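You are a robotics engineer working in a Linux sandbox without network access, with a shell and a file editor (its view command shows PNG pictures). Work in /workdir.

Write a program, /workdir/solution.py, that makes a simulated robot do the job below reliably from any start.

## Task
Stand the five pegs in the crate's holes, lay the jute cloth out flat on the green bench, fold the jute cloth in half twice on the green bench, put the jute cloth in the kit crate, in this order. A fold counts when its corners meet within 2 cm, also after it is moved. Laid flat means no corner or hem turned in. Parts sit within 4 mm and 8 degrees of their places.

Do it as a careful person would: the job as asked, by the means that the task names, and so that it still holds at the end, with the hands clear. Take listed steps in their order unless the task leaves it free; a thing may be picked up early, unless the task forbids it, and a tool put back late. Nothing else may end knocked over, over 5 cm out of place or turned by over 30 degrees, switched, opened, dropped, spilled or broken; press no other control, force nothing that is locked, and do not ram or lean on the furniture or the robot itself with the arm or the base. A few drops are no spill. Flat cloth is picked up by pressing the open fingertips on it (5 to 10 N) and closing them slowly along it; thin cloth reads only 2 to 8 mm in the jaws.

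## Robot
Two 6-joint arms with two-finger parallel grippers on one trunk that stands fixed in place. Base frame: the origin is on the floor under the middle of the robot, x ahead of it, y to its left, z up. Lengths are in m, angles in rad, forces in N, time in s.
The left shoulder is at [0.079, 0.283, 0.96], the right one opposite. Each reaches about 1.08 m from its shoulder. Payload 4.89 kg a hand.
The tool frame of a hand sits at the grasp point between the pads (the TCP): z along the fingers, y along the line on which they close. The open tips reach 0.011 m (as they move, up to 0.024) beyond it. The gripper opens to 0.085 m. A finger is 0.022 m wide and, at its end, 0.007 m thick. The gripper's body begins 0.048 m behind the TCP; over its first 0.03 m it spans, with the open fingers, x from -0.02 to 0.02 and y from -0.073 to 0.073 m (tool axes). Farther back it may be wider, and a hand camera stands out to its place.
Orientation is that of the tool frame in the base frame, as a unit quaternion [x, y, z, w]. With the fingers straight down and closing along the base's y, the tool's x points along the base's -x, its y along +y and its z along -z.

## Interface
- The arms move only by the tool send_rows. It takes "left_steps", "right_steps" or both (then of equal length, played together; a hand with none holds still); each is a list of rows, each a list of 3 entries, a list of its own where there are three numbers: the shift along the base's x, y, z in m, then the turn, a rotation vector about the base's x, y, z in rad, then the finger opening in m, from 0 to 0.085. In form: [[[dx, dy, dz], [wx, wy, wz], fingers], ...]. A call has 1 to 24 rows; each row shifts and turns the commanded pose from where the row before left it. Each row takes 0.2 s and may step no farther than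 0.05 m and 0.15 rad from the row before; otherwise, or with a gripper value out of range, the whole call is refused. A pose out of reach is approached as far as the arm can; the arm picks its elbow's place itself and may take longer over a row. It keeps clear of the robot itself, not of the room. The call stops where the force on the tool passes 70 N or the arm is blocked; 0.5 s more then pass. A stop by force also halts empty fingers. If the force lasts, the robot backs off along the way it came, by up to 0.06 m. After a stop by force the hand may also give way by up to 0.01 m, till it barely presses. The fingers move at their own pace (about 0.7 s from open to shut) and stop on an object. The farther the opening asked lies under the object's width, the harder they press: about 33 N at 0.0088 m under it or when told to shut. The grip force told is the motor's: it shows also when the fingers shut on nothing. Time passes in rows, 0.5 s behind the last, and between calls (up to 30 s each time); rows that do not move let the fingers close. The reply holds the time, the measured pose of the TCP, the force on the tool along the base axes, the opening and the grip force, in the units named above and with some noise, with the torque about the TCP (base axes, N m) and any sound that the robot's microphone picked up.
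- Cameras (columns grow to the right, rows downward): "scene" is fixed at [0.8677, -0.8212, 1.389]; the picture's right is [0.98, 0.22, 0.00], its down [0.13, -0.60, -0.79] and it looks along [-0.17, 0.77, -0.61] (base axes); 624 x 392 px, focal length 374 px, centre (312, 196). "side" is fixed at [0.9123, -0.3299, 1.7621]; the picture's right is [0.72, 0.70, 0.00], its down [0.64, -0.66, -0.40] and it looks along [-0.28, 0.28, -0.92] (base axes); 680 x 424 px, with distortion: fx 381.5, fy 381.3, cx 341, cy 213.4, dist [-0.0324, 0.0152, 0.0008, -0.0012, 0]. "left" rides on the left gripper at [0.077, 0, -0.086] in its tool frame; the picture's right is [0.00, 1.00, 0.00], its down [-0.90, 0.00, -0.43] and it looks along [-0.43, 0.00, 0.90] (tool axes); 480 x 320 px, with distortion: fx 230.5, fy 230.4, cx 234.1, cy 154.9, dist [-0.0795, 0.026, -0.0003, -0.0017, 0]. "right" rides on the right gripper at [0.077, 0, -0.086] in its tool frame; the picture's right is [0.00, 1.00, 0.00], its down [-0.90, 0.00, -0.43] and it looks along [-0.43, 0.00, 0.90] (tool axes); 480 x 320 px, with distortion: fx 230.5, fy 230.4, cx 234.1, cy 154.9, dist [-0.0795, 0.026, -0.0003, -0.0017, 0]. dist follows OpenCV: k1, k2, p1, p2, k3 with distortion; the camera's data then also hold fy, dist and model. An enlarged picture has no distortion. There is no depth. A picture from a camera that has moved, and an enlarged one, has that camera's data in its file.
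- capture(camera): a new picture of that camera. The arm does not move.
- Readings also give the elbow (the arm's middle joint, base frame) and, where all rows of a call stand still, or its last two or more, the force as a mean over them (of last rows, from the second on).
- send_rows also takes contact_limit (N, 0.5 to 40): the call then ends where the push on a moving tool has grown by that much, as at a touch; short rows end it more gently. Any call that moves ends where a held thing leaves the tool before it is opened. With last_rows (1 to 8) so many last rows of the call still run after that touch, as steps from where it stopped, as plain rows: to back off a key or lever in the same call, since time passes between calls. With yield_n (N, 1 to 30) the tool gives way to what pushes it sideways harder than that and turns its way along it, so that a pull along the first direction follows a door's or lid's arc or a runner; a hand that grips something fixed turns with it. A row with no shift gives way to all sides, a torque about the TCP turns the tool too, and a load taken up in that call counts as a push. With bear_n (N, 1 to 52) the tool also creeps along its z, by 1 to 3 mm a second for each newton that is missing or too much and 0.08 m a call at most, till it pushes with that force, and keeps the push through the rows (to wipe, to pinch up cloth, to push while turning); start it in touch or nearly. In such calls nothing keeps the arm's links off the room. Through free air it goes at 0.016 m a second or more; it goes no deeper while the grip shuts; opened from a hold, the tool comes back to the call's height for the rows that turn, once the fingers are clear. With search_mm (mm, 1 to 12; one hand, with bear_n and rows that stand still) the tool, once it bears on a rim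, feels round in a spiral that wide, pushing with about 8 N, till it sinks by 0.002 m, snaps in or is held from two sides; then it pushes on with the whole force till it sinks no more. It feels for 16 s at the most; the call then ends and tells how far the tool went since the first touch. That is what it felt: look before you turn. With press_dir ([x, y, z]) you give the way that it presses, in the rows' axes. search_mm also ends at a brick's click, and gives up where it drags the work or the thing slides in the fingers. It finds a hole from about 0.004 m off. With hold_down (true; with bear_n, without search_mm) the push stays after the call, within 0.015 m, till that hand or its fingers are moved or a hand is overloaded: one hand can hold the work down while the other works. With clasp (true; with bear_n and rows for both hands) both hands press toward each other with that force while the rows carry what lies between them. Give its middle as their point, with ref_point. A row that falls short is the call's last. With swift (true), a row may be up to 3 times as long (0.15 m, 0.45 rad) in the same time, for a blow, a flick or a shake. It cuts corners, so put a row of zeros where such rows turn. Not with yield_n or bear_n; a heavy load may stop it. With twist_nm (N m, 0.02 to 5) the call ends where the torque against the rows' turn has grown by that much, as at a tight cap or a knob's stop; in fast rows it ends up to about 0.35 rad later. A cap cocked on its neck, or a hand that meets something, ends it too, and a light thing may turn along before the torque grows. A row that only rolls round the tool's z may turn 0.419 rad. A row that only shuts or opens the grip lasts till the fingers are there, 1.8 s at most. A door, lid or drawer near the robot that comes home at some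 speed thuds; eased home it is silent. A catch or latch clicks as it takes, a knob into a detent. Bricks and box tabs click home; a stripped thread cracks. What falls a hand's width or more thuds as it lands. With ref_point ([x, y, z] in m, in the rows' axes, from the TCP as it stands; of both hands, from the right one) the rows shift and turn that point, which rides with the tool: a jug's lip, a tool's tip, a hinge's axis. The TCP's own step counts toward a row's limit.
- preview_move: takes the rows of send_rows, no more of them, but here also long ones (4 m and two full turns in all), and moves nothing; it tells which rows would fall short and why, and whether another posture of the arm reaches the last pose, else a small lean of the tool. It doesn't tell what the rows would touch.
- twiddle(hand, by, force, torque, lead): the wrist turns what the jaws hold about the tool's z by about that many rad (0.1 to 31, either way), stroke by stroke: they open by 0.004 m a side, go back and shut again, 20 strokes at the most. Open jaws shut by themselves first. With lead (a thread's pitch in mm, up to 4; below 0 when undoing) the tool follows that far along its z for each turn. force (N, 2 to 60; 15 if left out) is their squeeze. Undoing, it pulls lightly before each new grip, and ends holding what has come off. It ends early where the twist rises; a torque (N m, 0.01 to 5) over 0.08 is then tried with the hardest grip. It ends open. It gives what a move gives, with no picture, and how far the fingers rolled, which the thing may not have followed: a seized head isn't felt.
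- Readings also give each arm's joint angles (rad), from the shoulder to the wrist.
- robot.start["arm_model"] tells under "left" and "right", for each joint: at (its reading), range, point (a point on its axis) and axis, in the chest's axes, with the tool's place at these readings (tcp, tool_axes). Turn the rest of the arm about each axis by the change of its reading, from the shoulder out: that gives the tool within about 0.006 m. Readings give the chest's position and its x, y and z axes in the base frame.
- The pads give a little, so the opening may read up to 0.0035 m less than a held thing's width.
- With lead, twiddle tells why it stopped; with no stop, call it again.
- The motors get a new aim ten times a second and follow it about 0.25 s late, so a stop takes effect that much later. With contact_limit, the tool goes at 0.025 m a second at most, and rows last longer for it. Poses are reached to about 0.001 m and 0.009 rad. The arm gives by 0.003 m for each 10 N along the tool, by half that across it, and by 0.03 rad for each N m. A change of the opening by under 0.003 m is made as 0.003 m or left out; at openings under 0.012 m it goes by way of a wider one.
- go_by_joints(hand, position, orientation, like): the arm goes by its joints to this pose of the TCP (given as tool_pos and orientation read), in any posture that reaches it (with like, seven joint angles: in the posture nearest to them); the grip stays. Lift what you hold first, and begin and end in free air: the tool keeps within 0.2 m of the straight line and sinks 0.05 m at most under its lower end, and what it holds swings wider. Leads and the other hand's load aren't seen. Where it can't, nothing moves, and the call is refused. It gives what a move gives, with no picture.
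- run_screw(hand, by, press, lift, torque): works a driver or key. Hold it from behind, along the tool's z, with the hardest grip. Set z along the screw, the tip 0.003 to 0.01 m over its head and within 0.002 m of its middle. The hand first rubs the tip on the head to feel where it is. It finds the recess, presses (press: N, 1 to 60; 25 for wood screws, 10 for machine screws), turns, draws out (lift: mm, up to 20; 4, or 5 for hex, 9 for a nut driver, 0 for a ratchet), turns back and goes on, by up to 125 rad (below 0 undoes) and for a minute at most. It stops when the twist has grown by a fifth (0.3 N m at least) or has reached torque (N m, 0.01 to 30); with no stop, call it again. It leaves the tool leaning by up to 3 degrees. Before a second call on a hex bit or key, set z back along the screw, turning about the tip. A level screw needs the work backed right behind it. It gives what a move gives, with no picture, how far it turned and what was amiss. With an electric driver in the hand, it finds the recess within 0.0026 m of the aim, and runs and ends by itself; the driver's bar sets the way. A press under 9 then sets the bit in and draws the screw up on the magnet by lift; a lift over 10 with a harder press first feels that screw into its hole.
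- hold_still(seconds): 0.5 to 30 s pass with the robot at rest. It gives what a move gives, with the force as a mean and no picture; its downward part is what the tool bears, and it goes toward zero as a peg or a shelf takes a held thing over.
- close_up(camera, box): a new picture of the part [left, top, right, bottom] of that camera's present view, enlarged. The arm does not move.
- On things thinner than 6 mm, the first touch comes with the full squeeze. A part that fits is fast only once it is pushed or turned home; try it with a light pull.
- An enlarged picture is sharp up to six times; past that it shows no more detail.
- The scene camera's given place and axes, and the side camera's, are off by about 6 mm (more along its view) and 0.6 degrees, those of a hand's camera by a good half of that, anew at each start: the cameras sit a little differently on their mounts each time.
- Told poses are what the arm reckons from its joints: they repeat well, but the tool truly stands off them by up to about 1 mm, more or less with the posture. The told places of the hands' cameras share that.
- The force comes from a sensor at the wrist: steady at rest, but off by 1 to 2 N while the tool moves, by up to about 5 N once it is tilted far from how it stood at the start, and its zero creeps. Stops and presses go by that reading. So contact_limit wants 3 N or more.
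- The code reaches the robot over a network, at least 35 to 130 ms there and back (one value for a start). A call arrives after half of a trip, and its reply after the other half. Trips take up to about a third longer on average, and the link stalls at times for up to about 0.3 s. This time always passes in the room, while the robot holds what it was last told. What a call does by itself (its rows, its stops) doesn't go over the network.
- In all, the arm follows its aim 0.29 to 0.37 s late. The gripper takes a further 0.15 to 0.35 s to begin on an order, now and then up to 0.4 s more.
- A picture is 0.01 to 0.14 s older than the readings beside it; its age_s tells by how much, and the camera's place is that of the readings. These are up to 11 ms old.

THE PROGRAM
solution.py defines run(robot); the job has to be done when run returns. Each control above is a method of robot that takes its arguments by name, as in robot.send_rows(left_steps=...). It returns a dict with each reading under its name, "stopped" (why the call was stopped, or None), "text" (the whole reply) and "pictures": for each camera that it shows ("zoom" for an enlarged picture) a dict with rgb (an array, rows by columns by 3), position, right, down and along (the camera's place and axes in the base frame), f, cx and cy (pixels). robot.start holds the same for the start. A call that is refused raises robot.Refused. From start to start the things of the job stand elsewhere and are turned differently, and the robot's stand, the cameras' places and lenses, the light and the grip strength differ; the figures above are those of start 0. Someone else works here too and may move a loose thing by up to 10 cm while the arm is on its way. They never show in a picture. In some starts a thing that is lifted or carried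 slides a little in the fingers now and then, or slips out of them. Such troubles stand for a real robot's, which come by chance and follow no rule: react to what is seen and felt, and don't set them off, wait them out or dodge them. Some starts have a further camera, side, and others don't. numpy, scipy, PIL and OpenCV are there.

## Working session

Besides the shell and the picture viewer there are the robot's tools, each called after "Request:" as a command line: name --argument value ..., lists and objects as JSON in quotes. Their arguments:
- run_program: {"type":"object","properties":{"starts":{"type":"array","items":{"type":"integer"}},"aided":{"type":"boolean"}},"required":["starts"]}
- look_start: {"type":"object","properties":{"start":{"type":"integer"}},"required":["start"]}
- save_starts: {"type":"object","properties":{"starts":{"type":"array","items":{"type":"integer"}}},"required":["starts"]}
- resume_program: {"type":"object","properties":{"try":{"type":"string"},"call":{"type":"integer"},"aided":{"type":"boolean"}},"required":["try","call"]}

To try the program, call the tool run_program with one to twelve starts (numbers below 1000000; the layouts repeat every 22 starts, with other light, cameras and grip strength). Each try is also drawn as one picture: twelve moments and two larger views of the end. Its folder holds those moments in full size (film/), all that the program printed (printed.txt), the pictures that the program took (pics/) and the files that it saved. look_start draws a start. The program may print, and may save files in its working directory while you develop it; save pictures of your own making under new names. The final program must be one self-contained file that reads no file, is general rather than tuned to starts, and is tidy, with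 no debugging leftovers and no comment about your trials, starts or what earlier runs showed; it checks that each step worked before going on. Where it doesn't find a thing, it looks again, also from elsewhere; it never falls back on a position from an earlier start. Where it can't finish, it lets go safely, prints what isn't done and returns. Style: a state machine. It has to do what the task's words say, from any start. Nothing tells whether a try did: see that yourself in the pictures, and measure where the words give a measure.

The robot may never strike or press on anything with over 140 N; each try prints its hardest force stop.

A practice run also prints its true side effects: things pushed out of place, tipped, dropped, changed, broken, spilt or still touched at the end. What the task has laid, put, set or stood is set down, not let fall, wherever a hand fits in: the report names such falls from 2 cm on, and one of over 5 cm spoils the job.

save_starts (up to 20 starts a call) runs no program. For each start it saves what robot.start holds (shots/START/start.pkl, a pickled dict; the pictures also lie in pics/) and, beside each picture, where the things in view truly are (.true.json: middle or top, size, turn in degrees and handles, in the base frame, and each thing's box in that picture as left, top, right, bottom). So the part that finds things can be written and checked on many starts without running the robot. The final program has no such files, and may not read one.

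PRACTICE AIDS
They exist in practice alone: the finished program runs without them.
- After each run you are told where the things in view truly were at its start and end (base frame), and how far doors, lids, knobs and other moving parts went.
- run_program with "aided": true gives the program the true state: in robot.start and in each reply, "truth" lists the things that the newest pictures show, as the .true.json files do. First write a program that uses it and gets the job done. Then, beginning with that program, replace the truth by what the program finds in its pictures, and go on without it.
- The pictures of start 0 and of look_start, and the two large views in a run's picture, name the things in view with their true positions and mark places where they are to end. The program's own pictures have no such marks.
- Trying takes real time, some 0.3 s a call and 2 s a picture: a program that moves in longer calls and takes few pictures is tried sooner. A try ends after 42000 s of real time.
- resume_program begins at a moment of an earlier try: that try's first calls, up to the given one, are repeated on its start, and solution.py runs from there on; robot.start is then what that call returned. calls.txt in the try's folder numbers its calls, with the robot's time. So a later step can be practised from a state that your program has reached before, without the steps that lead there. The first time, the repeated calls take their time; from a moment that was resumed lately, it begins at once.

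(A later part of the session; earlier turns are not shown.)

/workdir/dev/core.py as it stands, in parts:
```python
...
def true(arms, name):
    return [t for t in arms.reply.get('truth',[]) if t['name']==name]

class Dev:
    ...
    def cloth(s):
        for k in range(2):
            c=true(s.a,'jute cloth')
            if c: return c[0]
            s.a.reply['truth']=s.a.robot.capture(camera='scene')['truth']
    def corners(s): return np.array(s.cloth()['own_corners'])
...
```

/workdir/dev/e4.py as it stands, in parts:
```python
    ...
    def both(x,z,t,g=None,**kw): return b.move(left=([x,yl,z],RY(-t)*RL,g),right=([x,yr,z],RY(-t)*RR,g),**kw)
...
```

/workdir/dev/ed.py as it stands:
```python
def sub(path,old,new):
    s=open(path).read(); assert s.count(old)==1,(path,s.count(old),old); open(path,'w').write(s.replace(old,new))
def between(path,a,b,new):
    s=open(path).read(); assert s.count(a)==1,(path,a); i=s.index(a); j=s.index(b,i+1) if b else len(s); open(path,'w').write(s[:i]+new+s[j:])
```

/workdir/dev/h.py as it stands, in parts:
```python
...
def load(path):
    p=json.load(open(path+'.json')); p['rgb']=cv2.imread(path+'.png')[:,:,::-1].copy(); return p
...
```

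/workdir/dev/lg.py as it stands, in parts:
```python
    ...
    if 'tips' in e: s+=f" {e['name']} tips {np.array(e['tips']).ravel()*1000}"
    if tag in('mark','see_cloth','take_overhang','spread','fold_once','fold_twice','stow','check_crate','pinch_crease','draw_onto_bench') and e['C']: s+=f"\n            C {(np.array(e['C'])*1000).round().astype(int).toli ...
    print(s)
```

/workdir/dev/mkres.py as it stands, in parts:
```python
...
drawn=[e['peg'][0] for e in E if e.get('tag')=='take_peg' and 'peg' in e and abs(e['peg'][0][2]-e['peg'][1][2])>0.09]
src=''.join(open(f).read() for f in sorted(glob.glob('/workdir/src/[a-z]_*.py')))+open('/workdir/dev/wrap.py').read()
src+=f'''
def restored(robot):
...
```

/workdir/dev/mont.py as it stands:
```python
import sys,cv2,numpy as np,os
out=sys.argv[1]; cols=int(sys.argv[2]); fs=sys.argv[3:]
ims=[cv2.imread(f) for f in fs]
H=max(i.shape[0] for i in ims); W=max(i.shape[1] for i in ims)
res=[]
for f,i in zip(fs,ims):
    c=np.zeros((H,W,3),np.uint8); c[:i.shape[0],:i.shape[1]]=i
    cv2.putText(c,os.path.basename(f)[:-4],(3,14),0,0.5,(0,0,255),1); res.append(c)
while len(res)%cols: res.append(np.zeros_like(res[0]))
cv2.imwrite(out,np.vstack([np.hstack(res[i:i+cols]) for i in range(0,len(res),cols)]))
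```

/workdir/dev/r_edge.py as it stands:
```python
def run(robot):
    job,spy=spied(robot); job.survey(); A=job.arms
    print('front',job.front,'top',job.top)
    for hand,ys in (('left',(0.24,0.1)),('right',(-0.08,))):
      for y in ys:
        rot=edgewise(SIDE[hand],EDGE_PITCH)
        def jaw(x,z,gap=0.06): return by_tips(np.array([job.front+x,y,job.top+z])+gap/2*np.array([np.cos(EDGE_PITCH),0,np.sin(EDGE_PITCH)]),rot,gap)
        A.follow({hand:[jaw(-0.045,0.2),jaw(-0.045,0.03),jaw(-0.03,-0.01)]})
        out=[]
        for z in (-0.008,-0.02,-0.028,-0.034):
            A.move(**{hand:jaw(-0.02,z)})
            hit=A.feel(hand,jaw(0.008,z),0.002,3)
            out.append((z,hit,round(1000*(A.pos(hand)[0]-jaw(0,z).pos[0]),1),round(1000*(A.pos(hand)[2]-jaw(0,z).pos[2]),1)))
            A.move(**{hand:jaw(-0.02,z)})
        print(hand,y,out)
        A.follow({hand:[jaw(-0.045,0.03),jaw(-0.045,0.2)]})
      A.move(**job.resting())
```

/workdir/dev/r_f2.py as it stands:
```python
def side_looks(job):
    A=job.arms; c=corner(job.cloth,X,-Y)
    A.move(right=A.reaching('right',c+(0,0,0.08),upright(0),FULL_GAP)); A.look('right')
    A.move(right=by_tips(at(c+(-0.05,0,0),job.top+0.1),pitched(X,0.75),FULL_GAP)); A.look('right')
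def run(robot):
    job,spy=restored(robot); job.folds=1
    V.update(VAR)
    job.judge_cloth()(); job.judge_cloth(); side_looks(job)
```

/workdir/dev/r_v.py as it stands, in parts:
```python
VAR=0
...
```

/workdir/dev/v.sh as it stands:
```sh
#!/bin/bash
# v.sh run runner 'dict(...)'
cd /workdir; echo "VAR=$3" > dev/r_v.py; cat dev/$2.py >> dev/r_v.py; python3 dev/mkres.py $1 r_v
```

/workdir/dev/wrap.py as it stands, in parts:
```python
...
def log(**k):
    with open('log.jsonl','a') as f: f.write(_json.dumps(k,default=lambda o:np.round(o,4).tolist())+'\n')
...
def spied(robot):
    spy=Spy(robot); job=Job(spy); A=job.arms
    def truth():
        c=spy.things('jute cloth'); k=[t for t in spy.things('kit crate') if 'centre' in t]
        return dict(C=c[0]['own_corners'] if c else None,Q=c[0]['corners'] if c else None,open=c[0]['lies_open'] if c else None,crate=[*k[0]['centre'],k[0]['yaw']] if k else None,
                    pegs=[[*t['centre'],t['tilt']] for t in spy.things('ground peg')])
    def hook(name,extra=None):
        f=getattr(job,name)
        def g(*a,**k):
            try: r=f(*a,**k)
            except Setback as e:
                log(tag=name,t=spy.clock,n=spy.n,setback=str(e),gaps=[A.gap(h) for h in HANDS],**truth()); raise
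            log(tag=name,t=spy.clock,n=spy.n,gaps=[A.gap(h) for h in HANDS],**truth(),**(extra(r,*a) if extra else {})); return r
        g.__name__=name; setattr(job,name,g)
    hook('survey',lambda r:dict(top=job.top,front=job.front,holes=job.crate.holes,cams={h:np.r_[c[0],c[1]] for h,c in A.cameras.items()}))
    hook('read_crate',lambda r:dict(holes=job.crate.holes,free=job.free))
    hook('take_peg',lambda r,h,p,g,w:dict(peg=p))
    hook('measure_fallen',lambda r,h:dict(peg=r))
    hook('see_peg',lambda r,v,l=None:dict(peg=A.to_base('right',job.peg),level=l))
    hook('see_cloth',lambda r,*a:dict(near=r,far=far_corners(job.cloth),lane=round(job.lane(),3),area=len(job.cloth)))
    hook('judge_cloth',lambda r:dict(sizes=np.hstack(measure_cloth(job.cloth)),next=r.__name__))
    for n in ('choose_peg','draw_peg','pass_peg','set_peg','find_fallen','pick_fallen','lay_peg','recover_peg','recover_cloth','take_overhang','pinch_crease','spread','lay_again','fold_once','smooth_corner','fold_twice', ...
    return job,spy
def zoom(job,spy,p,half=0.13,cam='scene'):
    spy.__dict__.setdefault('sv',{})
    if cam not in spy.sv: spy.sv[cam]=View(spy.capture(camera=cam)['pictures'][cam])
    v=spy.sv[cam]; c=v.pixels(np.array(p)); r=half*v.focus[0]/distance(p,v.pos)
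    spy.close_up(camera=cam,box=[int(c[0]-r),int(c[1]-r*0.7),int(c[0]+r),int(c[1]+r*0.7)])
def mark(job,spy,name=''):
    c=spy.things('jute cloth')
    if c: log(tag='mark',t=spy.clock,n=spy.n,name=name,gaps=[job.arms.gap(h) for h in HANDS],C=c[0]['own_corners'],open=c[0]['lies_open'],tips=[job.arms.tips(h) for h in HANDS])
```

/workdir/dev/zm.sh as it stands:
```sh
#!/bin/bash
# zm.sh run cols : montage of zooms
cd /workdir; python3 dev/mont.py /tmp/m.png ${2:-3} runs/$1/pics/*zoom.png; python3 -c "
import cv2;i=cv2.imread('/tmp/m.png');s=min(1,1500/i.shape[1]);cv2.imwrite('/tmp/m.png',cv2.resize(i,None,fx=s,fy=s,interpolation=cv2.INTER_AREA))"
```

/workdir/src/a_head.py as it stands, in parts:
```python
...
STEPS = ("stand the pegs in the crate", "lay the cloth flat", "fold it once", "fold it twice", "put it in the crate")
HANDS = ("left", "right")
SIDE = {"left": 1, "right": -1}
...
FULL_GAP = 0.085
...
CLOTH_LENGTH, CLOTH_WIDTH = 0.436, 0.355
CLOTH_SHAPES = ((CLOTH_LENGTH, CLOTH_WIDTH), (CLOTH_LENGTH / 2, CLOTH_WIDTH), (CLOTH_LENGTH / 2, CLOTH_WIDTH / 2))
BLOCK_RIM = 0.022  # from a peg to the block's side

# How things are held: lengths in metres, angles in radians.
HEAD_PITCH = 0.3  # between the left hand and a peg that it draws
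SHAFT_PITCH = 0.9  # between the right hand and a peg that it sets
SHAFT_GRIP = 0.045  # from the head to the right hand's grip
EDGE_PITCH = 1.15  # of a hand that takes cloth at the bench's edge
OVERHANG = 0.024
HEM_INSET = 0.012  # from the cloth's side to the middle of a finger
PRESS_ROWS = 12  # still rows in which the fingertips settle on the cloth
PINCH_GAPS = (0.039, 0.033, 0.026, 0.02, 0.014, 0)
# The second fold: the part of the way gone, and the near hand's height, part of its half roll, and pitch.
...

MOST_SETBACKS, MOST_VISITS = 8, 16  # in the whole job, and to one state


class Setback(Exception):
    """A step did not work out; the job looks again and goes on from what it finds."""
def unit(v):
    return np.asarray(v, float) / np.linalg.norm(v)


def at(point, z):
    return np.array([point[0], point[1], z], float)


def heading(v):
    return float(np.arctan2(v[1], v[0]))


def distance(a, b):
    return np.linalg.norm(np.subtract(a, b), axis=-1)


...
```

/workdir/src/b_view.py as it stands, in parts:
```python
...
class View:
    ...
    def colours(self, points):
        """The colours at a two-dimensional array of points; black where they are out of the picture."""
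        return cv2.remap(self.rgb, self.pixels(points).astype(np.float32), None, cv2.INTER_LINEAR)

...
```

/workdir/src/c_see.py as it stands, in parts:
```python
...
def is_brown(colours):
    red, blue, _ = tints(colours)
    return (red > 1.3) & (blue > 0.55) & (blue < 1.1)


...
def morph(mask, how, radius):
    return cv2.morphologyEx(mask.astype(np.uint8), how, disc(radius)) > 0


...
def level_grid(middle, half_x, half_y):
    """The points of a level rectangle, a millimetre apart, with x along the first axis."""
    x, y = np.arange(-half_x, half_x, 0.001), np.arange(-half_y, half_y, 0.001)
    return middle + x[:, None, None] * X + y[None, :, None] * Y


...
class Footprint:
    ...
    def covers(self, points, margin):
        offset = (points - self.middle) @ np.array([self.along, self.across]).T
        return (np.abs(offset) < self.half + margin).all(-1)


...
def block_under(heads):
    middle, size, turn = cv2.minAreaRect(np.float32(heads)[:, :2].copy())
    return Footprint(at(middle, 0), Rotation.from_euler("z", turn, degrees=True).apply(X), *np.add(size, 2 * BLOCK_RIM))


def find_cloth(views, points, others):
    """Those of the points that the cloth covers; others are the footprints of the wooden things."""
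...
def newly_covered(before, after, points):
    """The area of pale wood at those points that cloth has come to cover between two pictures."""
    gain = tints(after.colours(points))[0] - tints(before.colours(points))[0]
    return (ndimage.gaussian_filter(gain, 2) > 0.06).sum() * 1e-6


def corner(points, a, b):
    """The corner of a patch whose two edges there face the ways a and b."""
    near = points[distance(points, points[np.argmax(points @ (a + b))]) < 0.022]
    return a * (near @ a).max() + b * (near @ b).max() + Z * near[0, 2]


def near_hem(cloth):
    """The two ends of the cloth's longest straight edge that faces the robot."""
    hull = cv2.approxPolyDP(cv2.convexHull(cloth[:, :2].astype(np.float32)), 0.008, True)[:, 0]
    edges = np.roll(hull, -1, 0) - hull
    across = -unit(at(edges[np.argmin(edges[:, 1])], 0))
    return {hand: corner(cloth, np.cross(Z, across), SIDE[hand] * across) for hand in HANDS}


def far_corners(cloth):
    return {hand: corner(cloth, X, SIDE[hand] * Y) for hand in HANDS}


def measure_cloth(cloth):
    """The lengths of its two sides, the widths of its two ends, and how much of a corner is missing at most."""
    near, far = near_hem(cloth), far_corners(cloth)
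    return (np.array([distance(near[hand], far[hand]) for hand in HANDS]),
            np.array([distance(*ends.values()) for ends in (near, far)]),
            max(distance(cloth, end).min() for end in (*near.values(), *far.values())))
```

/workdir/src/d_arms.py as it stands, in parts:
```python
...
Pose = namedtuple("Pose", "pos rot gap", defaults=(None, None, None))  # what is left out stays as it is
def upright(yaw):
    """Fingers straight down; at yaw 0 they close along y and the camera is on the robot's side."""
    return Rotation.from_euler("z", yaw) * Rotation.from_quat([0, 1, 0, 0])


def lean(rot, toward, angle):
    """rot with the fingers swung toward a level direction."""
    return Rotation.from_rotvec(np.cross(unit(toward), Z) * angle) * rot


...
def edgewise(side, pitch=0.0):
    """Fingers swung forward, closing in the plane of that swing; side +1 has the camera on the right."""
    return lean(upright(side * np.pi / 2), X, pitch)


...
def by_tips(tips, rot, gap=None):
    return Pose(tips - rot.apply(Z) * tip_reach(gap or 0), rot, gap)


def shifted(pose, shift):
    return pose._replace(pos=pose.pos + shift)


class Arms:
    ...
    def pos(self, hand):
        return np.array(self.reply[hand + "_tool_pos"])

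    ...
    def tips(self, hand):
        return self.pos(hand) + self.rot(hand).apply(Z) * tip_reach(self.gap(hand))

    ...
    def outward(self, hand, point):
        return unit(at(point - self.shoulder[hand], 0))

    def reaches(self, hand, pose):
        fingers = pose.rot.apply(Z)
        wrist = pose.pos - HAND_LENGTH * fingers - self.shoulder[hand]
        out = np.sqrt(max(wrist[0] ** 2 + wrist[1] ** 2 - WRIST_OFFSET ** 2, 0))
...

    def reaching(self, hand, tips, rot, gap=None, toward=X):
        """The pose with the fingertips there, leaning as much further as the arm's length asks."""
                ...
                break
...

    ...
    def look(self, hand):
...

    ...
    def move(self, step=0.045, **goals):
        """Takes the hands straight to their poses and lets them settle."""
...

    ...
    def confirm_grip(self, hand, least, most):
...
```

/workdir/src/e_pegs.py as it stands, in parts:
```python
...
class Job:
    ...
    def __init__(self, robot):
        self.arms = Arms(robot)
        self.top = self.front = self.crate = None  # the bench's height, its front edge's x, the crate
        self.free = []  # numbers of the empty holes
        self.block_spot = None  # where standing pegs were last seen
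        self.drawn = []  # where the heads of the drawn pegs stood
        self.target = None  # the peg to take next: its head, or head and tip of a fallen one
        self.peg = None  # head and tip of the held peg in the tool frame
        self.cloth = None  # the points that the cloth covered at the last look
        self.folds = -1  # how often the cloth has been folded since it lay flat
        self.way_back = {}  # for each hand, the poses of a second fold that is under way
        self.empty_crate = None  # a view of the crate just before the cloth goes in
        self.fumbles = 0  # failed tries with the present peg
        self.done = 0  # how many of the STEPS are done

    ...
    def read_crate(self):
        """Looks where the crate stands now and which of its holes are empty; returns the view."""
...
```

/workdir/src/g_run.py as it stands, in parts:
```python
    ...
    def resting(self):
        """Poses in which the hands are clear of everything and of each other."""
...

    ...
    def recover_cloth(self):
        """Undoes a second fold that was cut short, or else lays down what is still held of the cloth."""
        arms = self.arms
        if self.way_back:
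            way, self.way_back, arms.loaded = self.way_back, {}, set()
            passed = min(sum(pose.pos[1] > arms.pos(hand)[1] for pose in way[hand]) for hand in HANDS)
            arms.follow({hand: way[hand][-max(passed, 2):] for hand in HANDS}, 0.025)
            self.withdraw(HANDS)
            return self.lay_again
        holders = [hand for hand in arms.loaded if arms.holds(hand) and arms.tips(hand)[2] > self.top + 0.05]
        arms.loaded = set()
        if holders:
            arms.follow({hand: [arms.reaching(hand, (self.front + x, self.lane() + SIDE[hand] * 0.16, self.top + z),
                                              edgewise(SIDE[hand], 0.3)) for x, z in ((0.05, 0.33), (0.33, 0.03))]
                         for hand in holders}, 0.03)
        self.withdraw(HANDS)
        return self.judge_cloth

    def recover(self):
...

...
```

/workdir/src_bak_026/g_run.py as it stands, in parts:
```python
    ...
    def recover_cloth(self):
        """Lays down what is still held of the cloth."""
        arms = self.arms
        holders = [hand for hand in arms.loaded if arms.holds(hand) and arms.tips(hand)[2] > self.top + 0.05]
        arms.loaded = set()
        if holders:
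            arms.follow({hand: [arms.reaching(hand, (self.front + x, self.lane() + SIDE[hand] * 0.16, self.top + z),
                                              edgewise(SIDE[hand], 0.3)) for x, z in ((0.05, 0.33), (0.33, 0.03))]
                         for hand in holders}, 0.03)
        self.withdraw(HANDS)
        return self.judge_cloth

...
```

View /tmp/m.png

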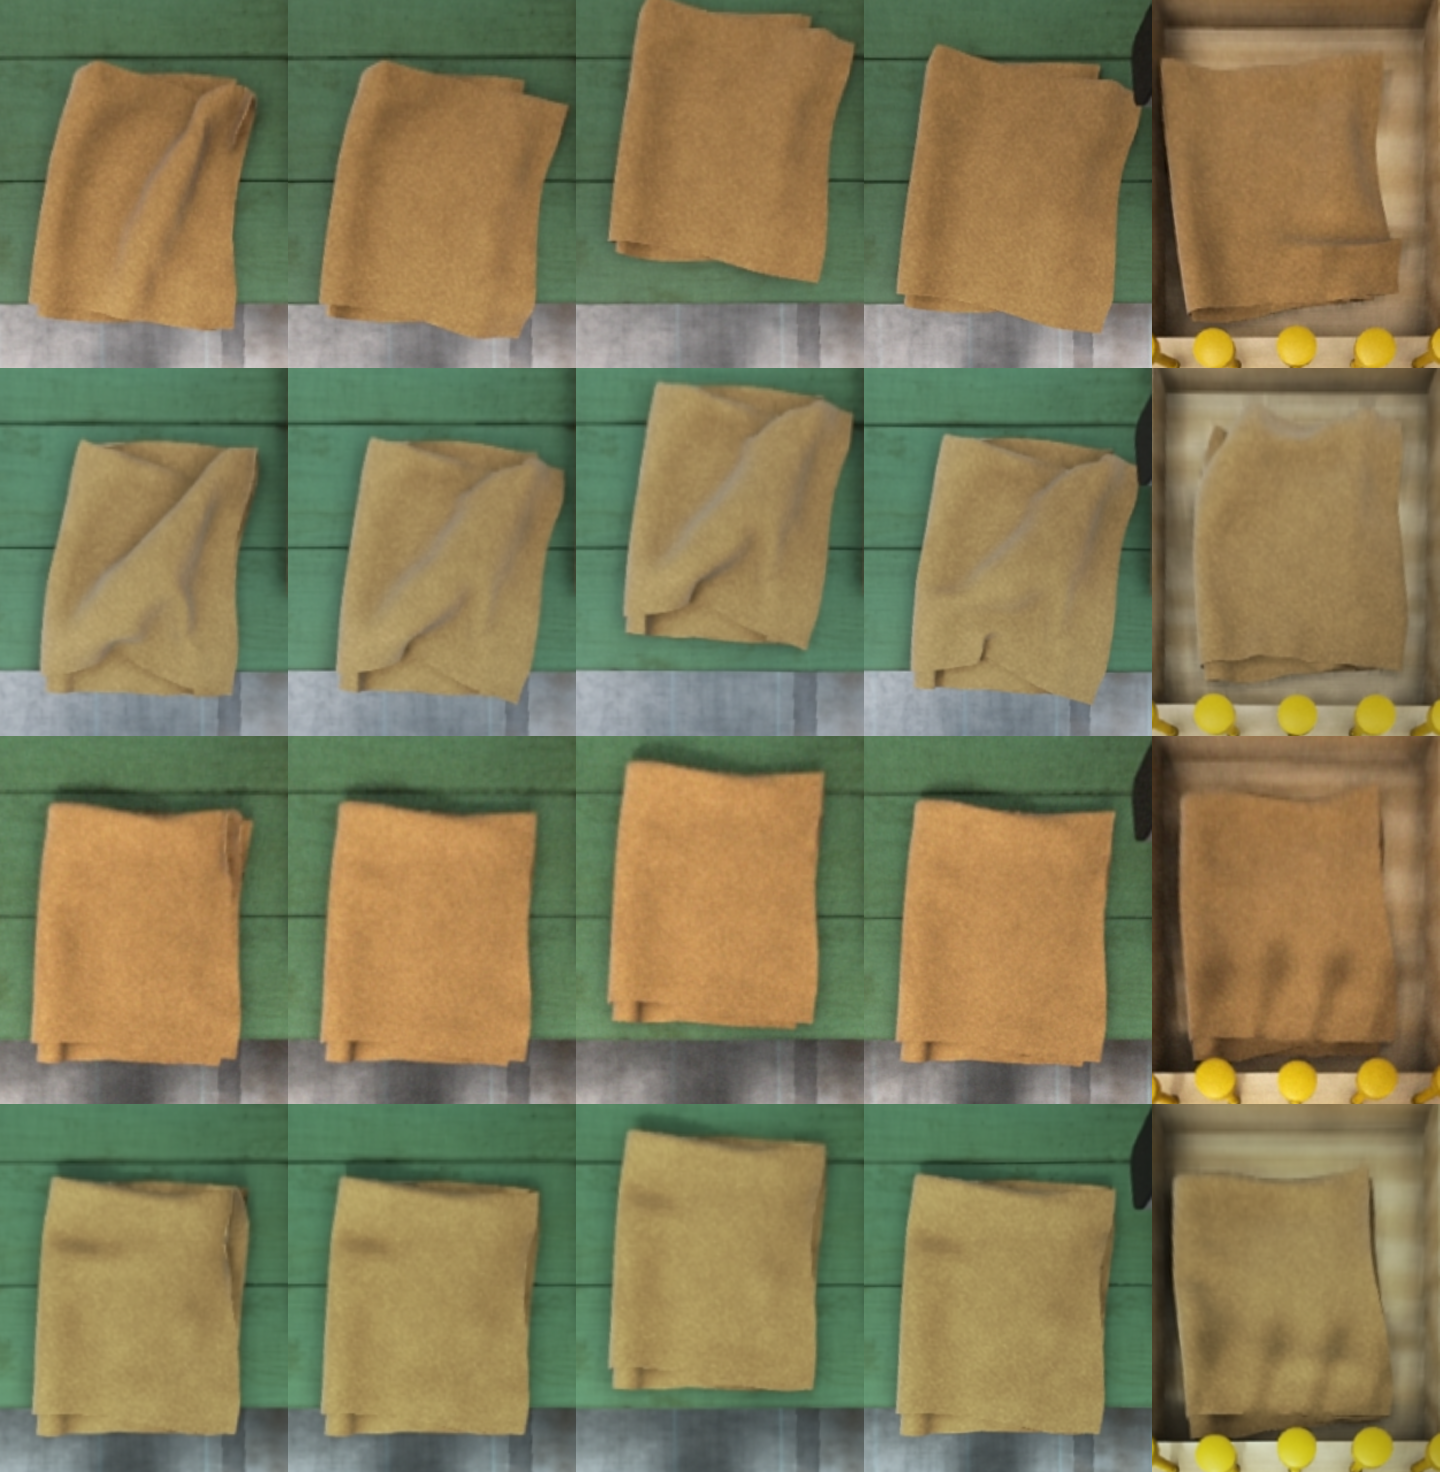

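```bash
cd /workdir; grep -n -i "turn\|rotat\|def " dev/cl*.py dev/r_t*.py dev/r_f2.py dev/r_edge.py | grep -v "return\|Rotation\." | cut -c1-170 | head -60; python3 - <<'EOF'
import json,glob,numpy as np
for s in range(22):
    T=None
    for f in glob.glob(f'shots/{s}/pics/*scene*.true.json')+glob.glob(f'shots/{s}/*scene*.true.json'):
        T=json.load(open(f))
    T=T if isinstance(T,list) else T.get('things',T)
    b=[t for t in T if t['name']=='green bench'][0]; k=[t for t in T if t['name']=='peg block']; c=[t for t in T if t['name']=='kit crate' and 'centre' in t]
    P=np.array([t['centre'] for t in T if t['name']=='ground peg'])
    print(s,{x:b[x] for x in b if x in('top','size')},'pegs x %.2f-%.2f ymin %.3f'%(P[:,0].min(),P[:,0].max(),P[:,1].min()), c[0]['centre'] if c else None)
EOF
```

```text
dev/cl1.py:2:def pinch(arms, spots, d=0.033, o=0.004, force=8, tries=1):
dev/cl1.py:8:def edge_spots(A,B,sd=0.014):
dev/cl1.py:12:def pair(arms,yc,w,way,step=0.045):
dev/cl1.py:16:def lay_flat(arms,dv,xb,yc,var):
dev/cl1.py:27:def fold1(arms,dv,xb,var):
dev/cl1.py:44:def pinch2(arms, spots, force=9, high=0.05):
dev/cl1.py:50:def side_of(C,sg):
dev/cl1.py:53:def fold2(arms,dv,var):
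dev/cl1.py:56:    def ends(P,sg):
dev/cl1.py:83:def transfer(arms,dv,n,e,var):
dev/cl2.py:1:def pinch3(arms, spots, force=9, high=0.05, asym=1.0, floor=BZ):
dev/cl2.py:12:def fold1b(arms,dv,xb,var):
dev/cl2.py:27:def fold2b(arms,dv,var):
dev/cl2.py:31:    def ends(P,sg):
dev/cl2.py:51:def transfer2(arms,dv,n,e,crate,var):
dev/cl2.py:70:def pat(arms,dv,floor,tag):
dev/cl3.py:1:def zfold1(arms,dv,xb,yc,var):
dev/cl3.py:18:def zfold2(arms,dv,yl,var):
dev/cl3.py:38:def transfer3(arms,dv,crate,var):
dev/cl4.py:1:def level(sg,pitch=np.pi/2):
dev/cl4.py:4:def slide(arms,moves,force=6,gap=0.0,high=0.007):
dev/cl4.py:11:def face(arms,xb,ys,var,sg=SG):
dev/cl4.py:18:def take_near(arms,dv,xb,yc,var,tag):
dev/cl4.py:29:def flat4(arms,dv,xb,yc,var):
dev/cl4.py:35:def fold14(arms,dv,xb,yc,var):
dev/cl4.py:45:def fold24(arms,dv,xb,var):
dev/cl4.py:69:def transfer4(arms,dv,xb,crate,var):
dev/cl4.py:78:    def R(f):
dev/r_t.py:1:def run(robot):
dev/r_t.py:6:    def follow(paths,*a,**k):
dev/r_t2.py:1:def run(robot):
dev/r_f2.py:1:def side_looks(job):
dev/r_f2.py:5:def run(robot):
dev/r_edge.py:1:def run(robot):
0 {'top': [0.86, -0.01, 0.74], 'size': [1.27, 0.54]} pegs x 0.67-0.81 ymin 0.260 [0.82, -0.37, 0.76]
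1 {'top': [0.91, -0.11, 0.74], 'size': [1.27, 0.54]} pegs x 0.73-0.86 ymin 0.130 None
2 {'top': [0.86, -0.01, 0.74], 'size': [1.27, 0.54]} pegs x 0.72-0.85 ymin 0.284 [0.82, -0.37, 0.76]
3 {'top': [0.86, -0.01, 0.74], 'size': [1.27, 0.54]} pegs x 0.69-0.81 ymin 0.273 None
4 {'top': [0.86, -0.01, 0.74], 'size': [1.27, 0.54]} pegs x 0.70-0.83 ymin 0.211 [0.82, -0.37, 0.76]
5 {'top': [0.86, -0.01, 0.74], 'size': [1.27, 0.54]} pegs x 0.83-0.95 ymin 0.277 [0.82, -0.37, 0.76]
6 {'top': [0.86, -0.06, 0.74], 'size': [1.27, 0.54]} pegs x 0.73-0.87 ymin 0.250 [0.82, -0.42, 0.76]
7 {'top': [0.86, -0.01, 0.74], 'size': [1.27, 0.54]} pegs x 0.73-0.87 ymin 0.233 [0.82, -0.37, 0.76]
8 {'top': [0.86, 0.09, 0.74], 'size': [1.27, 0.54]} pegs x 0.70-0.84 ymin 0.307 [0.82, -0.27, 0.76]
9 {'top': [0.86, 0.04, 0.74], 'size': [1.27, 0.54]} pegs x 0.81-0.94 ymin 0.277 [0.82, -0.32, 0.76]
10 {'top': [0.86, -0.01, 0.74], 'size': [1.27, 0.54]} pegs x 0.71-0.85 ymin 0.215 [0.82, -0.37, 0.76]
11 {'top': [0.86, -0.01, 0.74], 'size': [1.27, 0.54]} pegs x 0.67-0.82 ymin 0.224 [0.82, -0.37, 0.76]
12 {'top': [0.86, -0.01, 0.74], 'size': [1.27, 0.54]} pegs x 0.82-0.96 ymin 0.224 None
13 {'top': [0.86, -0.01, 0.74], 'size': [1.27, 0.54]} pegs x 0.68-0.82 ymin 0.273 [0.82, -0.37, 0.76]
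14 {'top': [0.86, -0.01, 0.74], 'size': [1.27, 0.54]} pegs x 0.74-0.88 ymin 0.231 [0.82, -0.37, 0.76]
15 {'top': [0.86, -0.01, 0.74], 'size': [1.27, 0.54]} pegs x 0.67-0.79 ymin 0.214 [0.82, -0.37, 0.76]
16 {'top': [0.86, -0.01, 0.74], 'size': [1.27, 0.54]} pegs x 0.80-0.95 ymin 0.238 [0.82, -0.37, 0.76]
17 {'top': [0.86, 0.04, 0.74], 'size': [1.27, 0.54]} pegs x 0.71-0.85 ymin 0.300 [0.82, -0.32, 0.76]
18 {'top': [0.86, -0.01, 0.74], 'size': [1.27, 0.54]} pegs x 0.82-0.96 ymin 0.242 [0.82, -0.37, 0.76]
19 {'top': [0.86, -0.01, 0.74], 'size': [1.27, 0.54]} pegs x 0.79-0.93 ymin 0.212 [0.82, -0.37, 0.76]
20 {'top': [0.86, -0.01, 0.74], 'size': [1.27, 0.54]} pegs x 0.65-0.79 ymin 0.292 [0.82, -0.37, 0.76]
21 {'top': [0.86, 0.09, 0.74], 'size': [1.27, 0.54]} pegs x 0.62-0.77 ymin 0.362 [0.82, -0.27, 0.76]
```

```bash
cd /workdir; cp -r src src_bak_040; cat > src/f_cloth.py <<'EOF'

    # ---- cloth

    def wooden_things(self):
        return self.crate, block_under(self.drawn)

    def size(self):
        """The length and width that the cloth should have now."""
        return CLOTH_SHAPES[max(self.stage, FLAT)]

    def lane(self):
        """The y of the middle of the cloth's place between crate and block."""
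        crate, block = self.wooden_things()
        least, most = crate.left + CLOTH_WIDTH / 2 + 0.05, block.right - CLOTH_WIDTH / 2 - 0.025
        return np.clip(-0.01, least, most) if least < most else (least + most) / 2

    def side(self, hand):
        """The side of a hand's camera on the cloth: inward while there is room for both, then outward."""
        return SIDE[hand] * (1 if self.stage < TURNED else -1)

    def see_cloth(self, height=0.27):
        """Looks at the cloth with a hand over each of its sides; returns its near corners."""
        arms = self.arms
        middle = np.array([self.front + 0.25, self.lane(), self.top + CLOTH_LEVELS[max(self.stage, FLAT)]])
        arms.move(**{hand: arms.reaching(hand, middle + (-0.17, SIDE[hand] * (self.size()[1] / 2 + 0.01), height),
                                         lean(upright(0), X, -0.15), FULL_GAP) for hand in HANDS})
        self.cloth = find_cloth([arms.look(hand) for hand in HANDS], level_grid(middle, 0.33, 0.42), self.wooden_things())
        return near_hem(self.cloth)

    def judge_cloth(self):
        """Measures the cloth and goes on with what its shape calls for."""
        self.see_cloth()
        lengths, widths, missing = measure_cloth(self.cloth)
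        overhanging = self.cloth[:, 0].min() < self.front + 0.002
        for stage, (length, width) in enumerate(CLOTH_SHAPES[:self.stage + 1]):
            slack = 0.015 if stage == FLAT else 0.02
            if np.allclose(widths, width, atol=slack) and lengths.max() < length + slack:
                if overhanging and lengths.min() > length - 0.09:
                    self.stage = stage
                    return self.draw_onto_bench
                if lengths.min() > length - slack and missing < slack * 0.7:
                    self.stage, self.done = stage, (2, 3, 3, 4)[stage]
                    return (self.fold, self.turn_cloth, self.fold, self.stow)[stage]
        self.stage, self.done = HEAP, 1
        return self.spread

    def slide(self, strokes, rots, gap=0.0):
        """Presses the fingertips on the cloth and takes it along; strokes holds each hand's start and end."""
        arms = self.arms
        poses = {hand: by_tips(at(strokes[hand][0], self.top + 0.009), rots[hand], gap) for hand in strokes}
        arms.follow({hand: [shifted(pose, 0.05 * Z), pose] for hand, pose in poses.items()}, (0.045, 0.02))
        arms.follow({hand: [Pose()] * PRESS_ROWS + [Pose(arms.pos(hand) + at(end - start, 0)), Pose()]
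                     for hand, (start, end) in strokes.items()}, 0.015, bear_n=6)
        arms.follow({hand: [Pose(arms.pos(hand) + 0.05 * Z)] for hand in strokes}, 0.02)

    def draw_onto_bench(self):
        arms, far = self.arms, far_corners(self.cloth)
        shift = X * max(self.front + 0.015 + self.size()[0] - min(end[0] for end in far.values()), 0.01)
        spots = {hand: at(far[hand] - (0.04, SIDE[hand] * 0.025, 0), self.top) for hand in HANDS}
        while not all(arms.reaches(hand, by_tips(spots[hand] + shift + 0.04 * Z, edgewise(SIDE[hand], pitch)))
                      for hand, pitch in (("left", 0.75), ("right", 0.5))):
            spots = {hand: spot - 0.01 * X for hand, spot in spots.items()}
        rots = {hand: arms.reaching(hand, spots[hand] + shift + 0.04 * Z, edgewise(self.side(hand), 0.3)).rot
                for hand in HANDS}
        self.slide({hand: (spot, spot + shift) for hand, spot in spots.items()}, rots)
        return self.judge_cloth

    def overhang_hem(self):
        """Slides the near hem over the bench's edge, square and in the lane; returns its corners."""
        hem = near_hem(self.cloth)
        for _ in range(3):
            width = distance(*hem.values())
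            if abs(width - self.size()[1]) > 0.035:
                raise Setback("the cloth's near hem does not lie free")
            across = unit(hem["left"] - hem["right"])
            inward = np.cross(across, Z) * (OVERHANG + 0.016)
            self.slide({hand: (hem[hand] + inward - SIDE[hand] * 0.023 * across,
                               at((self.front + 0.016, self.lane() + SIDE[hand] * (width / 2 - 0.023)), self.top))
                        for hand in HANDS},
                       {hand: lean(edgewise(self.side(hand)), self.side(hand) * Y, 0.1) for hand in HANDS})
            hem = self.see_cloth(0.2)
            if all(0.012 < self.front - end[0] < OVERHANG + 0.009 for end in hem.values()):
                return hem
        raise Setback("the cloth does not slide over the bench's edge")

    def take_overhang(self, ys):
        """Brings a finger up under the overhanging cloth and closes the other one down on it."""
        def jaw(hand, x, z, gap):
            rot = edgewise(self.side(hand), EDGE_PITCH)
            lower_tip = np.array([self.front + x, ys[hand], self.top + z])
            return by_tips(lower_tip + gap / 2 * np.array([np.cos(EDGE_PITCH), 0, np.sin(EDGE_PITCH)]), rot, gap)

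        way = ((-0.045, 0.03), (-0.045, -0.035), (-0.01, -0.034), (-0.003, -0.02), (-0.003, -0.003))
        self.arms.follow({hand: [jaw(hand, x, z, 0.06) for x, z in way] for hand in ys},
                         (0.045, 0.025, 0.015, 0.012, 0.012))
        gaps = (0.06, 0.048, 0.036, 0.024, 0.013, 0, 0)
        self.arms.follow({hand: [jaw(hand, *way[-1], was)._replace(gap=gap) for was, gap in zip(gaps, gaps[1:])]
                          for hand in ys})
        for hand in ys:
            self.arms.confirm_grip(hand, 0.0007, 0.012)

    def take_hem(self):
        """Takes the near hem by its corners and hangs the cloth from them; returns where they lay."""
        hem, length = self.overhang_hem(), self.size()[0]
        ys = {hand: hem[hand][1] - SIDE[hand] * HEM_INSET for hand in HANDS}
        self.take_overhang(ys)
        self.grips = np.mean(list(ys.values())), ys["left"] - ys["right"]
        self.carry([(0, 0.05, EDGE_PITCH - 0.1)], 0.025)
        self.carry([(0.23 * length, 0.64 * length, 0.45), (0.25 * length, length + 0.014, 0.05)])
        return hem

    def hem_poses(self, middle, inward, pitch):
        """The hands' poses that have the middle of the held hem there and the cloth leaving it toward inward."""
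        return {hand: self.arms.reaching(hand, middle + np.cross(Z, inward) * SIDE[hand] * self.grips[1] / 2,
                                         lean(upright(heading(inward) + self.side(hand) * np.pi / 2), inward, pitch))
                for hand in HANDS}

    def move_hem(self, stations, step=0.045):
        poses = [self.hem_poses(*station) for station in stations]
        self.arms.follow({hand: [both[hand] for both in poses] for hand in HANDS}, step)

    def carry(self, way, step=0.045):
        """Moves the held hem along the lane; way lists its distance from the front edge, its height and the pitch."""
        self.move_hem([(np.array([self.front + x, self.grips[0], self.top + z]), X, pitch) for x, z, pitch in way], step)

    def hang_over_edge(self):
        length = self.size()[0]
        self.carry([(-0.05, length + 0.014, 0), (-0.05, length - 0.066, 0), (0.05, length - 0.106, 0)])

    def spread(self):
        """Drags the hanging cloth over the front edge and lays it down toward the back of the bench."""
        arms = self.arms
        self.take_hem()
        self.hang_over_edge()
        end = CLOTH_LENGTH - 0.014
        while not all(arms.reaches(hand, by_tips(at((self.front + end + 0.015, arms.tips(hand)[1]), self.top + 0.04),
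                                                 edgewise(SIDE[hand], 0.6))) for hand in HANDS):
            end -= 0.005
        self.carry([(end - 0.08, 0.08, 0.3), (end, 0.028, 0.5)], (0.045, 0.025))
        arms.follow({hand: [Pose(gap=0.03)] for hand in HANDS})
        self.carry([(end + 0.03, 0.06, 0.5), (end - 0.1, 0.2, 0.3)], (0.02, 0.045))
        self.stage = FLAT
        return self.judge_cloth

    def fold(self):
        """Lays the lower half of the hanging cloth on the bench and brings the held hem back onto the free one."""
        arms, length = self.arms, self.size()[0]
        hem = self.take_hem()
        self.hang_over_edge()
        self.carry([(x * length, z * length, pitch) for x, z, pitch in FOLD_WAY], 0.03)
        free = {}
        for hand in HANDS:
            points = level_grid(np.array([self.front + 0.02, hem[hand][1], hem[hand][2]]), 0.08, 0.06)
            free[hand] = corner(find_cloth([arms.look(hand)], points, self.wooden_things()), -X, SIDE[hand] * Y)
        self.lay_hem(hem, free)
        self.stage += 1
        return self.judge_cloth

    def lay_hem(self, taken, places, pitch=0.8):
        """Lays the held corners, which were taken where taken says, on those places and lets go."""
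        arms, paths = self.arms, {}
        across = unit(places["left"] - places["right"])
        inward = np.cross(across, Z)
        for hand in HANDS:
            spot = places[hand] + inward * (self.front + 0.006 - taken[hand][0]) - SIDE[hand] * HEM_INSET * across
            rot = upright(heading(inward) + self.side(hand) * np.pi / 2)
            paths[hand] = [by_tips(at(spot + inward * x, self.top + z), lean(rot, inward, pitch * part))
                           for x, z, part in ((0.02, 0.04, 0.75), (0, 0.018, 1))]
        arms.follow(paths, (0.03, 0.02))
        arms.follow({hand: [Pose(gap=0.015), Pose(arms.pos(hand) - 0.035 * inward + 0.01 * Z),
                            Pose(arms.pos(hand) - 0.05 * inward + 0.14 * Z)] for hand in HANDS}, (0.02, 0.02, 0.045))

    def turn_cloth(self):
        """Hangs the once folded cloth from its four corners and lays it down with a short end toward the robot."""
        arms, (length, width) = self.arms, self.size()
        hem = self.take_hem()
        place = np.array([self.front + 0.02 + width / 2, self.lane() + length / 2, self.top])
        first, last = np.mean([arms.tips(hand) for hand in HANDS], axis=0), place + (0, -length, length + 0.03)
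        self.move_hem([(first + part * (last - first), Rotation.from_euler("z", -part * np.pi / 2).apply(X), 0)
                       for part in (0.25, 0.5, 0.75, 1)], 0.035)
        self.move_hem([(place + (0, -y * length, z * length), -Y, pitch)
                       for y, z, pitch in ((0.96, 0.9, 0), (0.48, 0.46, 0.2))], (0.02, 0.03))
        self.lay_hem(hem, {hand: place + SIDE[hand] * X * (self.grips[1] / 2 + HEM_INSET) for hand in HANDS}, 0.5)
        arms.move(right=Pose(arms.pos("right") + (0, -0.2, 0.05), upright(-1)))
        self.stage = TURNED
        return self.judge_cloth

    def stow(self):
        """Takes the folded cloth where its four corners meet, hangs it, and lays it down lengthwise in the crate."""
        arms = self.arms
        for _ in range(3):
            near = corner(self.cloth, -X, Y)
            spot = near + (0.05, -0.06, 0)
            arms.move(left=self.resting()["left"])
            self.slide({"right": (spot, at((self.front + 0.025, spot[1]), self.top))}, {"right": upright(0)}, FULL_GAP)
            arms.move(right=Pose(arms.pos("right") + (0, -0.1, 0.1)))
            self.see_cloth(0.2)
            near = corner(self.cloth, -X, Y)
            if self.front - near[0] > 0.014:
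                break
        else:
            raise Setback("the cloth does not slide over the bench's edge")
        arms.move(left=self.resting()["left"])
        self.empty_crate = self.read_crate()
        arms.move(right=Pose(near + (-0.03, 0, 0.2), edgewise(1, 0.6)))
        self.take_overhang({"right": near[1] - 0.018})
        crate, grip = self.crate, at(arms.tips("right"), self.top)
        size, held = at(self.size(), 0) * (1, -1, 0), at(grip - near, 0)
        turn = Rotation.from_euler("z", heading(crate.across))
        length, out = np.linalg.norm(size - held), unit(size - held)
        end, lay = crate.floor + 0.011 * crate.along + turn.apply(held - size / 2), turn.apply(out)

        def poses(origin, way, stations, turn=Rotation.identity()):
            return [arms.reaching("right", origin + way * along + Z * up, turn * edgewise(1, pitch))
                    for along, up, pitch in stations]

        lift = poses(grip, out, ((0, 0.04, 1.06), (0.1, 0.18, 0.52), (0.17, length + 0.03, 0.25),
                                 (0.2, length + 0.07, 0.25)))
        lower = poses(end, lay, ((length + 0.012, length + 0.06, 0.25), (length + 0.012, length + 0.015, 0.25),
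                                 (length - 0.03, length - 0.025, 0.25), (0.09, 0.11, 0.25), (0.02, 0.045, 0),
                                 (0.005, 0.018, 0)), turn)
        arms.follow({"right": lift + lower[:1]}, (0.02, 0.035, 0.035, 0.035, 0.03))
        arms.follow({"right": lower[1:]}, (0.02, 0.02, 0.03, 0.02, 0.02))
        arms.follow({"right": [Pose(gap=0.035), Pose(arms.pos("right") + 0.05 * Z), Pose(arms.pos("right") + 0.18 * Z)]},
                    (0.02, 0.02, 0.045))
        arms.move(right=Pose(rot=upright(1)))
        return self.check_crate

    def check_crate(self):
        """The job is done when the cloth lies within the crate's walls and the pegs still stand."""
        view, crate = self.read_crate(), self.crate
        inside = newly_covered(self.empty_crate, view, level_grid(crate.floor, 0.135, 0.11))
        around = level_grid(crate.middle, 0.2, 0.16)
        outside = morph(is_brown(view.colours(around)) & ~crate.covers(around, 0.012), cv2.MORPH_OPEN, 4)
        if inside < 0.6 * np.prod(self.size()) or outside.sum() > 500:
            raise Setback("the cloth does not lie in the crate")
        self.done = 0 if self.free else len(STEPS)
        return None

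EOF
cat > /tmp/e.py <<'EOF'
import sys; sys.path.insert(0,'dev')
from ed import *
between('src/a_head.py','CLOTH_SHAPES = (','BLOCK_RIM','''BLOCK_RIM_X''')
sub('src/a_head.py','BLOCK_RIM_XBLOCK_RIM = 0.022  # from a peg to the block\'s side\n','''BLOCK_RIM = 0.022  # from a peg to the block's side

# The cloth's stages and, from the flat one on, its size along x and y and the height of its edges.
HEAP, FLAT, HALVED, TURNED, QUARTERED = range(-1, 4)
CLOTH_SHAPES = ((CLOTH_LENGTH, CLOTH_WIDTH), (CLOTH_LENGTH / 2, CLOTH_WIDTH), (CLOTH_WIDTH, CLOTH_LENGTH / 2),
                (CLOTH_WIDTH / 2, CLOTH_LENGTH / 2))
CLOTH_LEVELS = (0.002, 0.004, 0.004, 0.006)
''')
between('src/a_head.py','PINCH_GAPS = (','\nMOST_SET','''FOLD_WAY = ((0.69, 0.505, 0.3), (0.62, 0.345, 0.2), (0.3, 0.23, 0.25), (0.3, 0.23, 0.25))  # in lengths of the cloth
''')
between('src/e_pegs.py','        self.folds = -1','        self.empty_crate','''        self.stage = HEAP  # how far the cloth has come
        self.grips = None  # the y of the middle between the hands that hold a hem, and their distance
''')
between('src/g_run.py','        """Undoes a second fold','        holders = [','''        """Lays down what is still held of the cloth."""
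        arms = self.arms
''')
sub('dev/wrap.py',"'pinch_crease','spread','lay_again','fold_once','smooth_corner','fold_twice',","'spread','fold','turn_cloth',")
sub('dev/lg.py',"'fold_once','fold_twice','stow'","'fold_once','fold_twice','fold','turn_cloth','stow'")
EOF
python3 /tmp/e.py
cat > dev/r_n.py <<'EOF'
def run(robot):
    globals().update(VAR.get('g',{}))
    job,spy=restored(robot); job.stage=VAR['stage']; A=job.arms
    follow=A.follow; on=[False]
    def fol(paths,*a,**k):
        r=follow(paths,*a,**k)
        if on[0] and A.loaded:
            p=np.mean([A.tips(h) for h in A.loaded],axis=0); zoom(job,spy,at(p,(p[2]+job.top)/2),0.33); mark(job,spy)
        return r
    A.follow=fol
    state=job.judge_cloth
    for _ in range(VAR['n']):
        on[0]=state.__name__ in VAR.get('z','')
        try: state=state()
        except Setback as e:
            print(state.__name__,e); zoom(job,spy,(job.front+0.15,job.lane(),job.top+0.1),0.4)
            if not VAR.get('rec'): return
            state=job.recover()
        if state is None: break
EOF
python3 dev/lg.py 040_start58 fold_once; dev/v.sh 040_start58 r_n 'dict(stage=1,n=7,z="turn_cloth fold stow")'
```

```text
 321.4 n197 fold_once gaps [14.8 14.8] crate [ 816. -371.] -90.0
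            C [[606, 174, 741], [606, -182, 741], [604, -181, 742], [608, 172, 745]] open 0.51
```

Request:
resume_program --try "040_start58" --call 197 --aided true

```text
start 58: the program ran to its end; ended at 354 s after 18 calls; force stops 0; side effects: jute cover is still touched; picture: runs/041_start58/film.png
truly, at the start (base frame, m): ground peg middle [0.74, 0.243, 0.798], turned -95.0 degrees; ground peg middle [0.78, 0.288, 0.798], turned -95.0 degrees; ground peg middle [0.812, 0.237, 0.798], turned -95.0 degrees; ground peg middle [0.852, 0.282, 0.798], turned -95.0 degrees; ground peg middle [0.884, 0.231, 0.798], turned -95.0 degrees; jute cloth middle [0.746, -0.001, 0.743], its own corners [[0.603, 0.159, 0.741], [0.603, -0.185, 0.742], [0.635, -0.084, 0.742], [0.745, 0.069, 0.743]], 54% lying open; green bench top [0.86, -0.01, 0.74], turned -90.0 degrees; kit crate top [0.839, -0.37, 0.745], turned -90.0 degrees; peg block middle [0.816, 0.264, 0.757], turned -95.0 degrees; kit crate middle [0.82, -0.37, 0.76], turned -90.0 degrees
truly, at the end (base frame, m): ground peg middle [0.673, -0.465, 0.798], turned 101.0 degrees; ground peg middle [0.672, -0.323, 0.798], turned 97.0 degrees; ground peg middle [0.674, -0.418, 0.798], turned 101.0 degrees; ground peg middle [0.674, -0.274, 0.798], turned 96.0 degrees; ground peg middle [0.674, -0.371, 0.798], turned 100.0 degrees; jute cloth middle [0.759, -0.106, 0.904], its own corners [[0.915, -0.061, 1.01], [0.59, -0.151, 1.009], [0.589, -0.152, 1.01], [0.914, -0.063, 1.006]], 10% lying open; green bench top [0.86, -0.01, 0.74], turned -90.0 degrees; kit crate top [0.835, -0.371, 0.745], turned -90.0 degrees; kit crate middle [0.816, -0.371, 0.76], turned -90.0 degrees;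 peg block middle [0.816, 0.264, 0.757], turned -95.0 degrees
turn_cloth a place is out of reach
```

```bash
cd /workdir; python3 dev/lg.py 041_start58 | cut -c1-330 | tail -22;  python3 - <<'EOF'
import json
for l in open('/workdir/runs/041_start58/log.jsonl'):
    e=json.loads(l)
    if 'odd' in e and 'reach' in str(e['odd']): print(e['odd'])
EOF
dev/zm.sh 041_start58 2
```

```text
   0.0 n  0 survey gaps [0 0] top 0.7396409060574294 front 0.5843182382555394 cams [[-0.9, -2.5, 1.8, 0.0, 0.0, 3.6], [0.7, -0.2, -2.9, 0.0, 0.0, -6.1]]
   0.0 n  0 read_crate gaps [0 0]
 324.9 n  3 see_cloth gaps [85.1 84.7] crate [ 816. -371.] -90.0 near [ 603.4  174.4  602.6 -185.9] far [ 820.3  166.   822.3 -190. ] lane -0.01 area 74501
            C [[606, 174, 741], [606, -182, 741], [604, -181, 742], [608, 172, 745]] open 0.51
 324.9 n  3 judge_cloth gaps [85.1 84.7] crate [ 816. -371.] -90.0 sizes [217.1 219.7 360.3 356.    4.2] -> turn_cloth
 333.1 n  5 bear gaps [0. 0.] f [ 1.1 -0.6  5.5  1.9 -0.4  4.9] p [ 602.8  145.7  766.   601.  -164.8  766.5]
 337.9 n  9 see_cloth gaps [85.1 85.1] crate [ 816. -371.] -90.0 near [ 567.4  170.1  565.2 -185.9] far [ 779.3  162.   781.3 -195. ] lane -0.01 area 71942
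            C [[568, 170, 731], [566, -186, 733], [564, -185, 735], [567, 169, 739]] open 0.51
 345.9 n 11 take_overhang gaps [3.  2.2] crate [ 816. -371.] -90.0
            C [[561, 168, 752], [561, -183, 752], [558, -182, 754], [563, 166, 752]] open 0.52
 347.0 n 14 mark gaps [2.2 2.2]  tips [ 582.5  157.9  783.4  582.9 -174.2  782.7]
            C [[563, 168, 795], [562, -183, 795], [560, -182, 797], [564, 166, 795]] open 0.5
 349.7 n 16 mark gaps [2.2 2.2]  tips [ 639.5  158.5  971.9  639.1 -173.1  971.7]
            C [[638, 168, 996], [638, -182, 997], [639, -181, 998], [639, 167, 993]] open 0.11
 354.3 n 17 odd ['right hand out of reach, approached as far as the arm can: row 14 (row 14: joint 6 at its end (1 is at the shoulder); short by 0.009 m and 0.087 rad)']
 354.3 n 17 turn_cloth gaps [2.2 2.2] SETBACK a place is out of reach crate [ 816. -371.] -90.0
            C [[915, -61, 1010], [590, -151, 1009], [589, -152, 1010], [914, -63, 1006]] open 0.1
['right hand out of reach, approached as far as the arm can: row 14 (row 14: joint 6 at its end (1 is at the shoulder); short by 0.009 m and 0.087 rad)']
```

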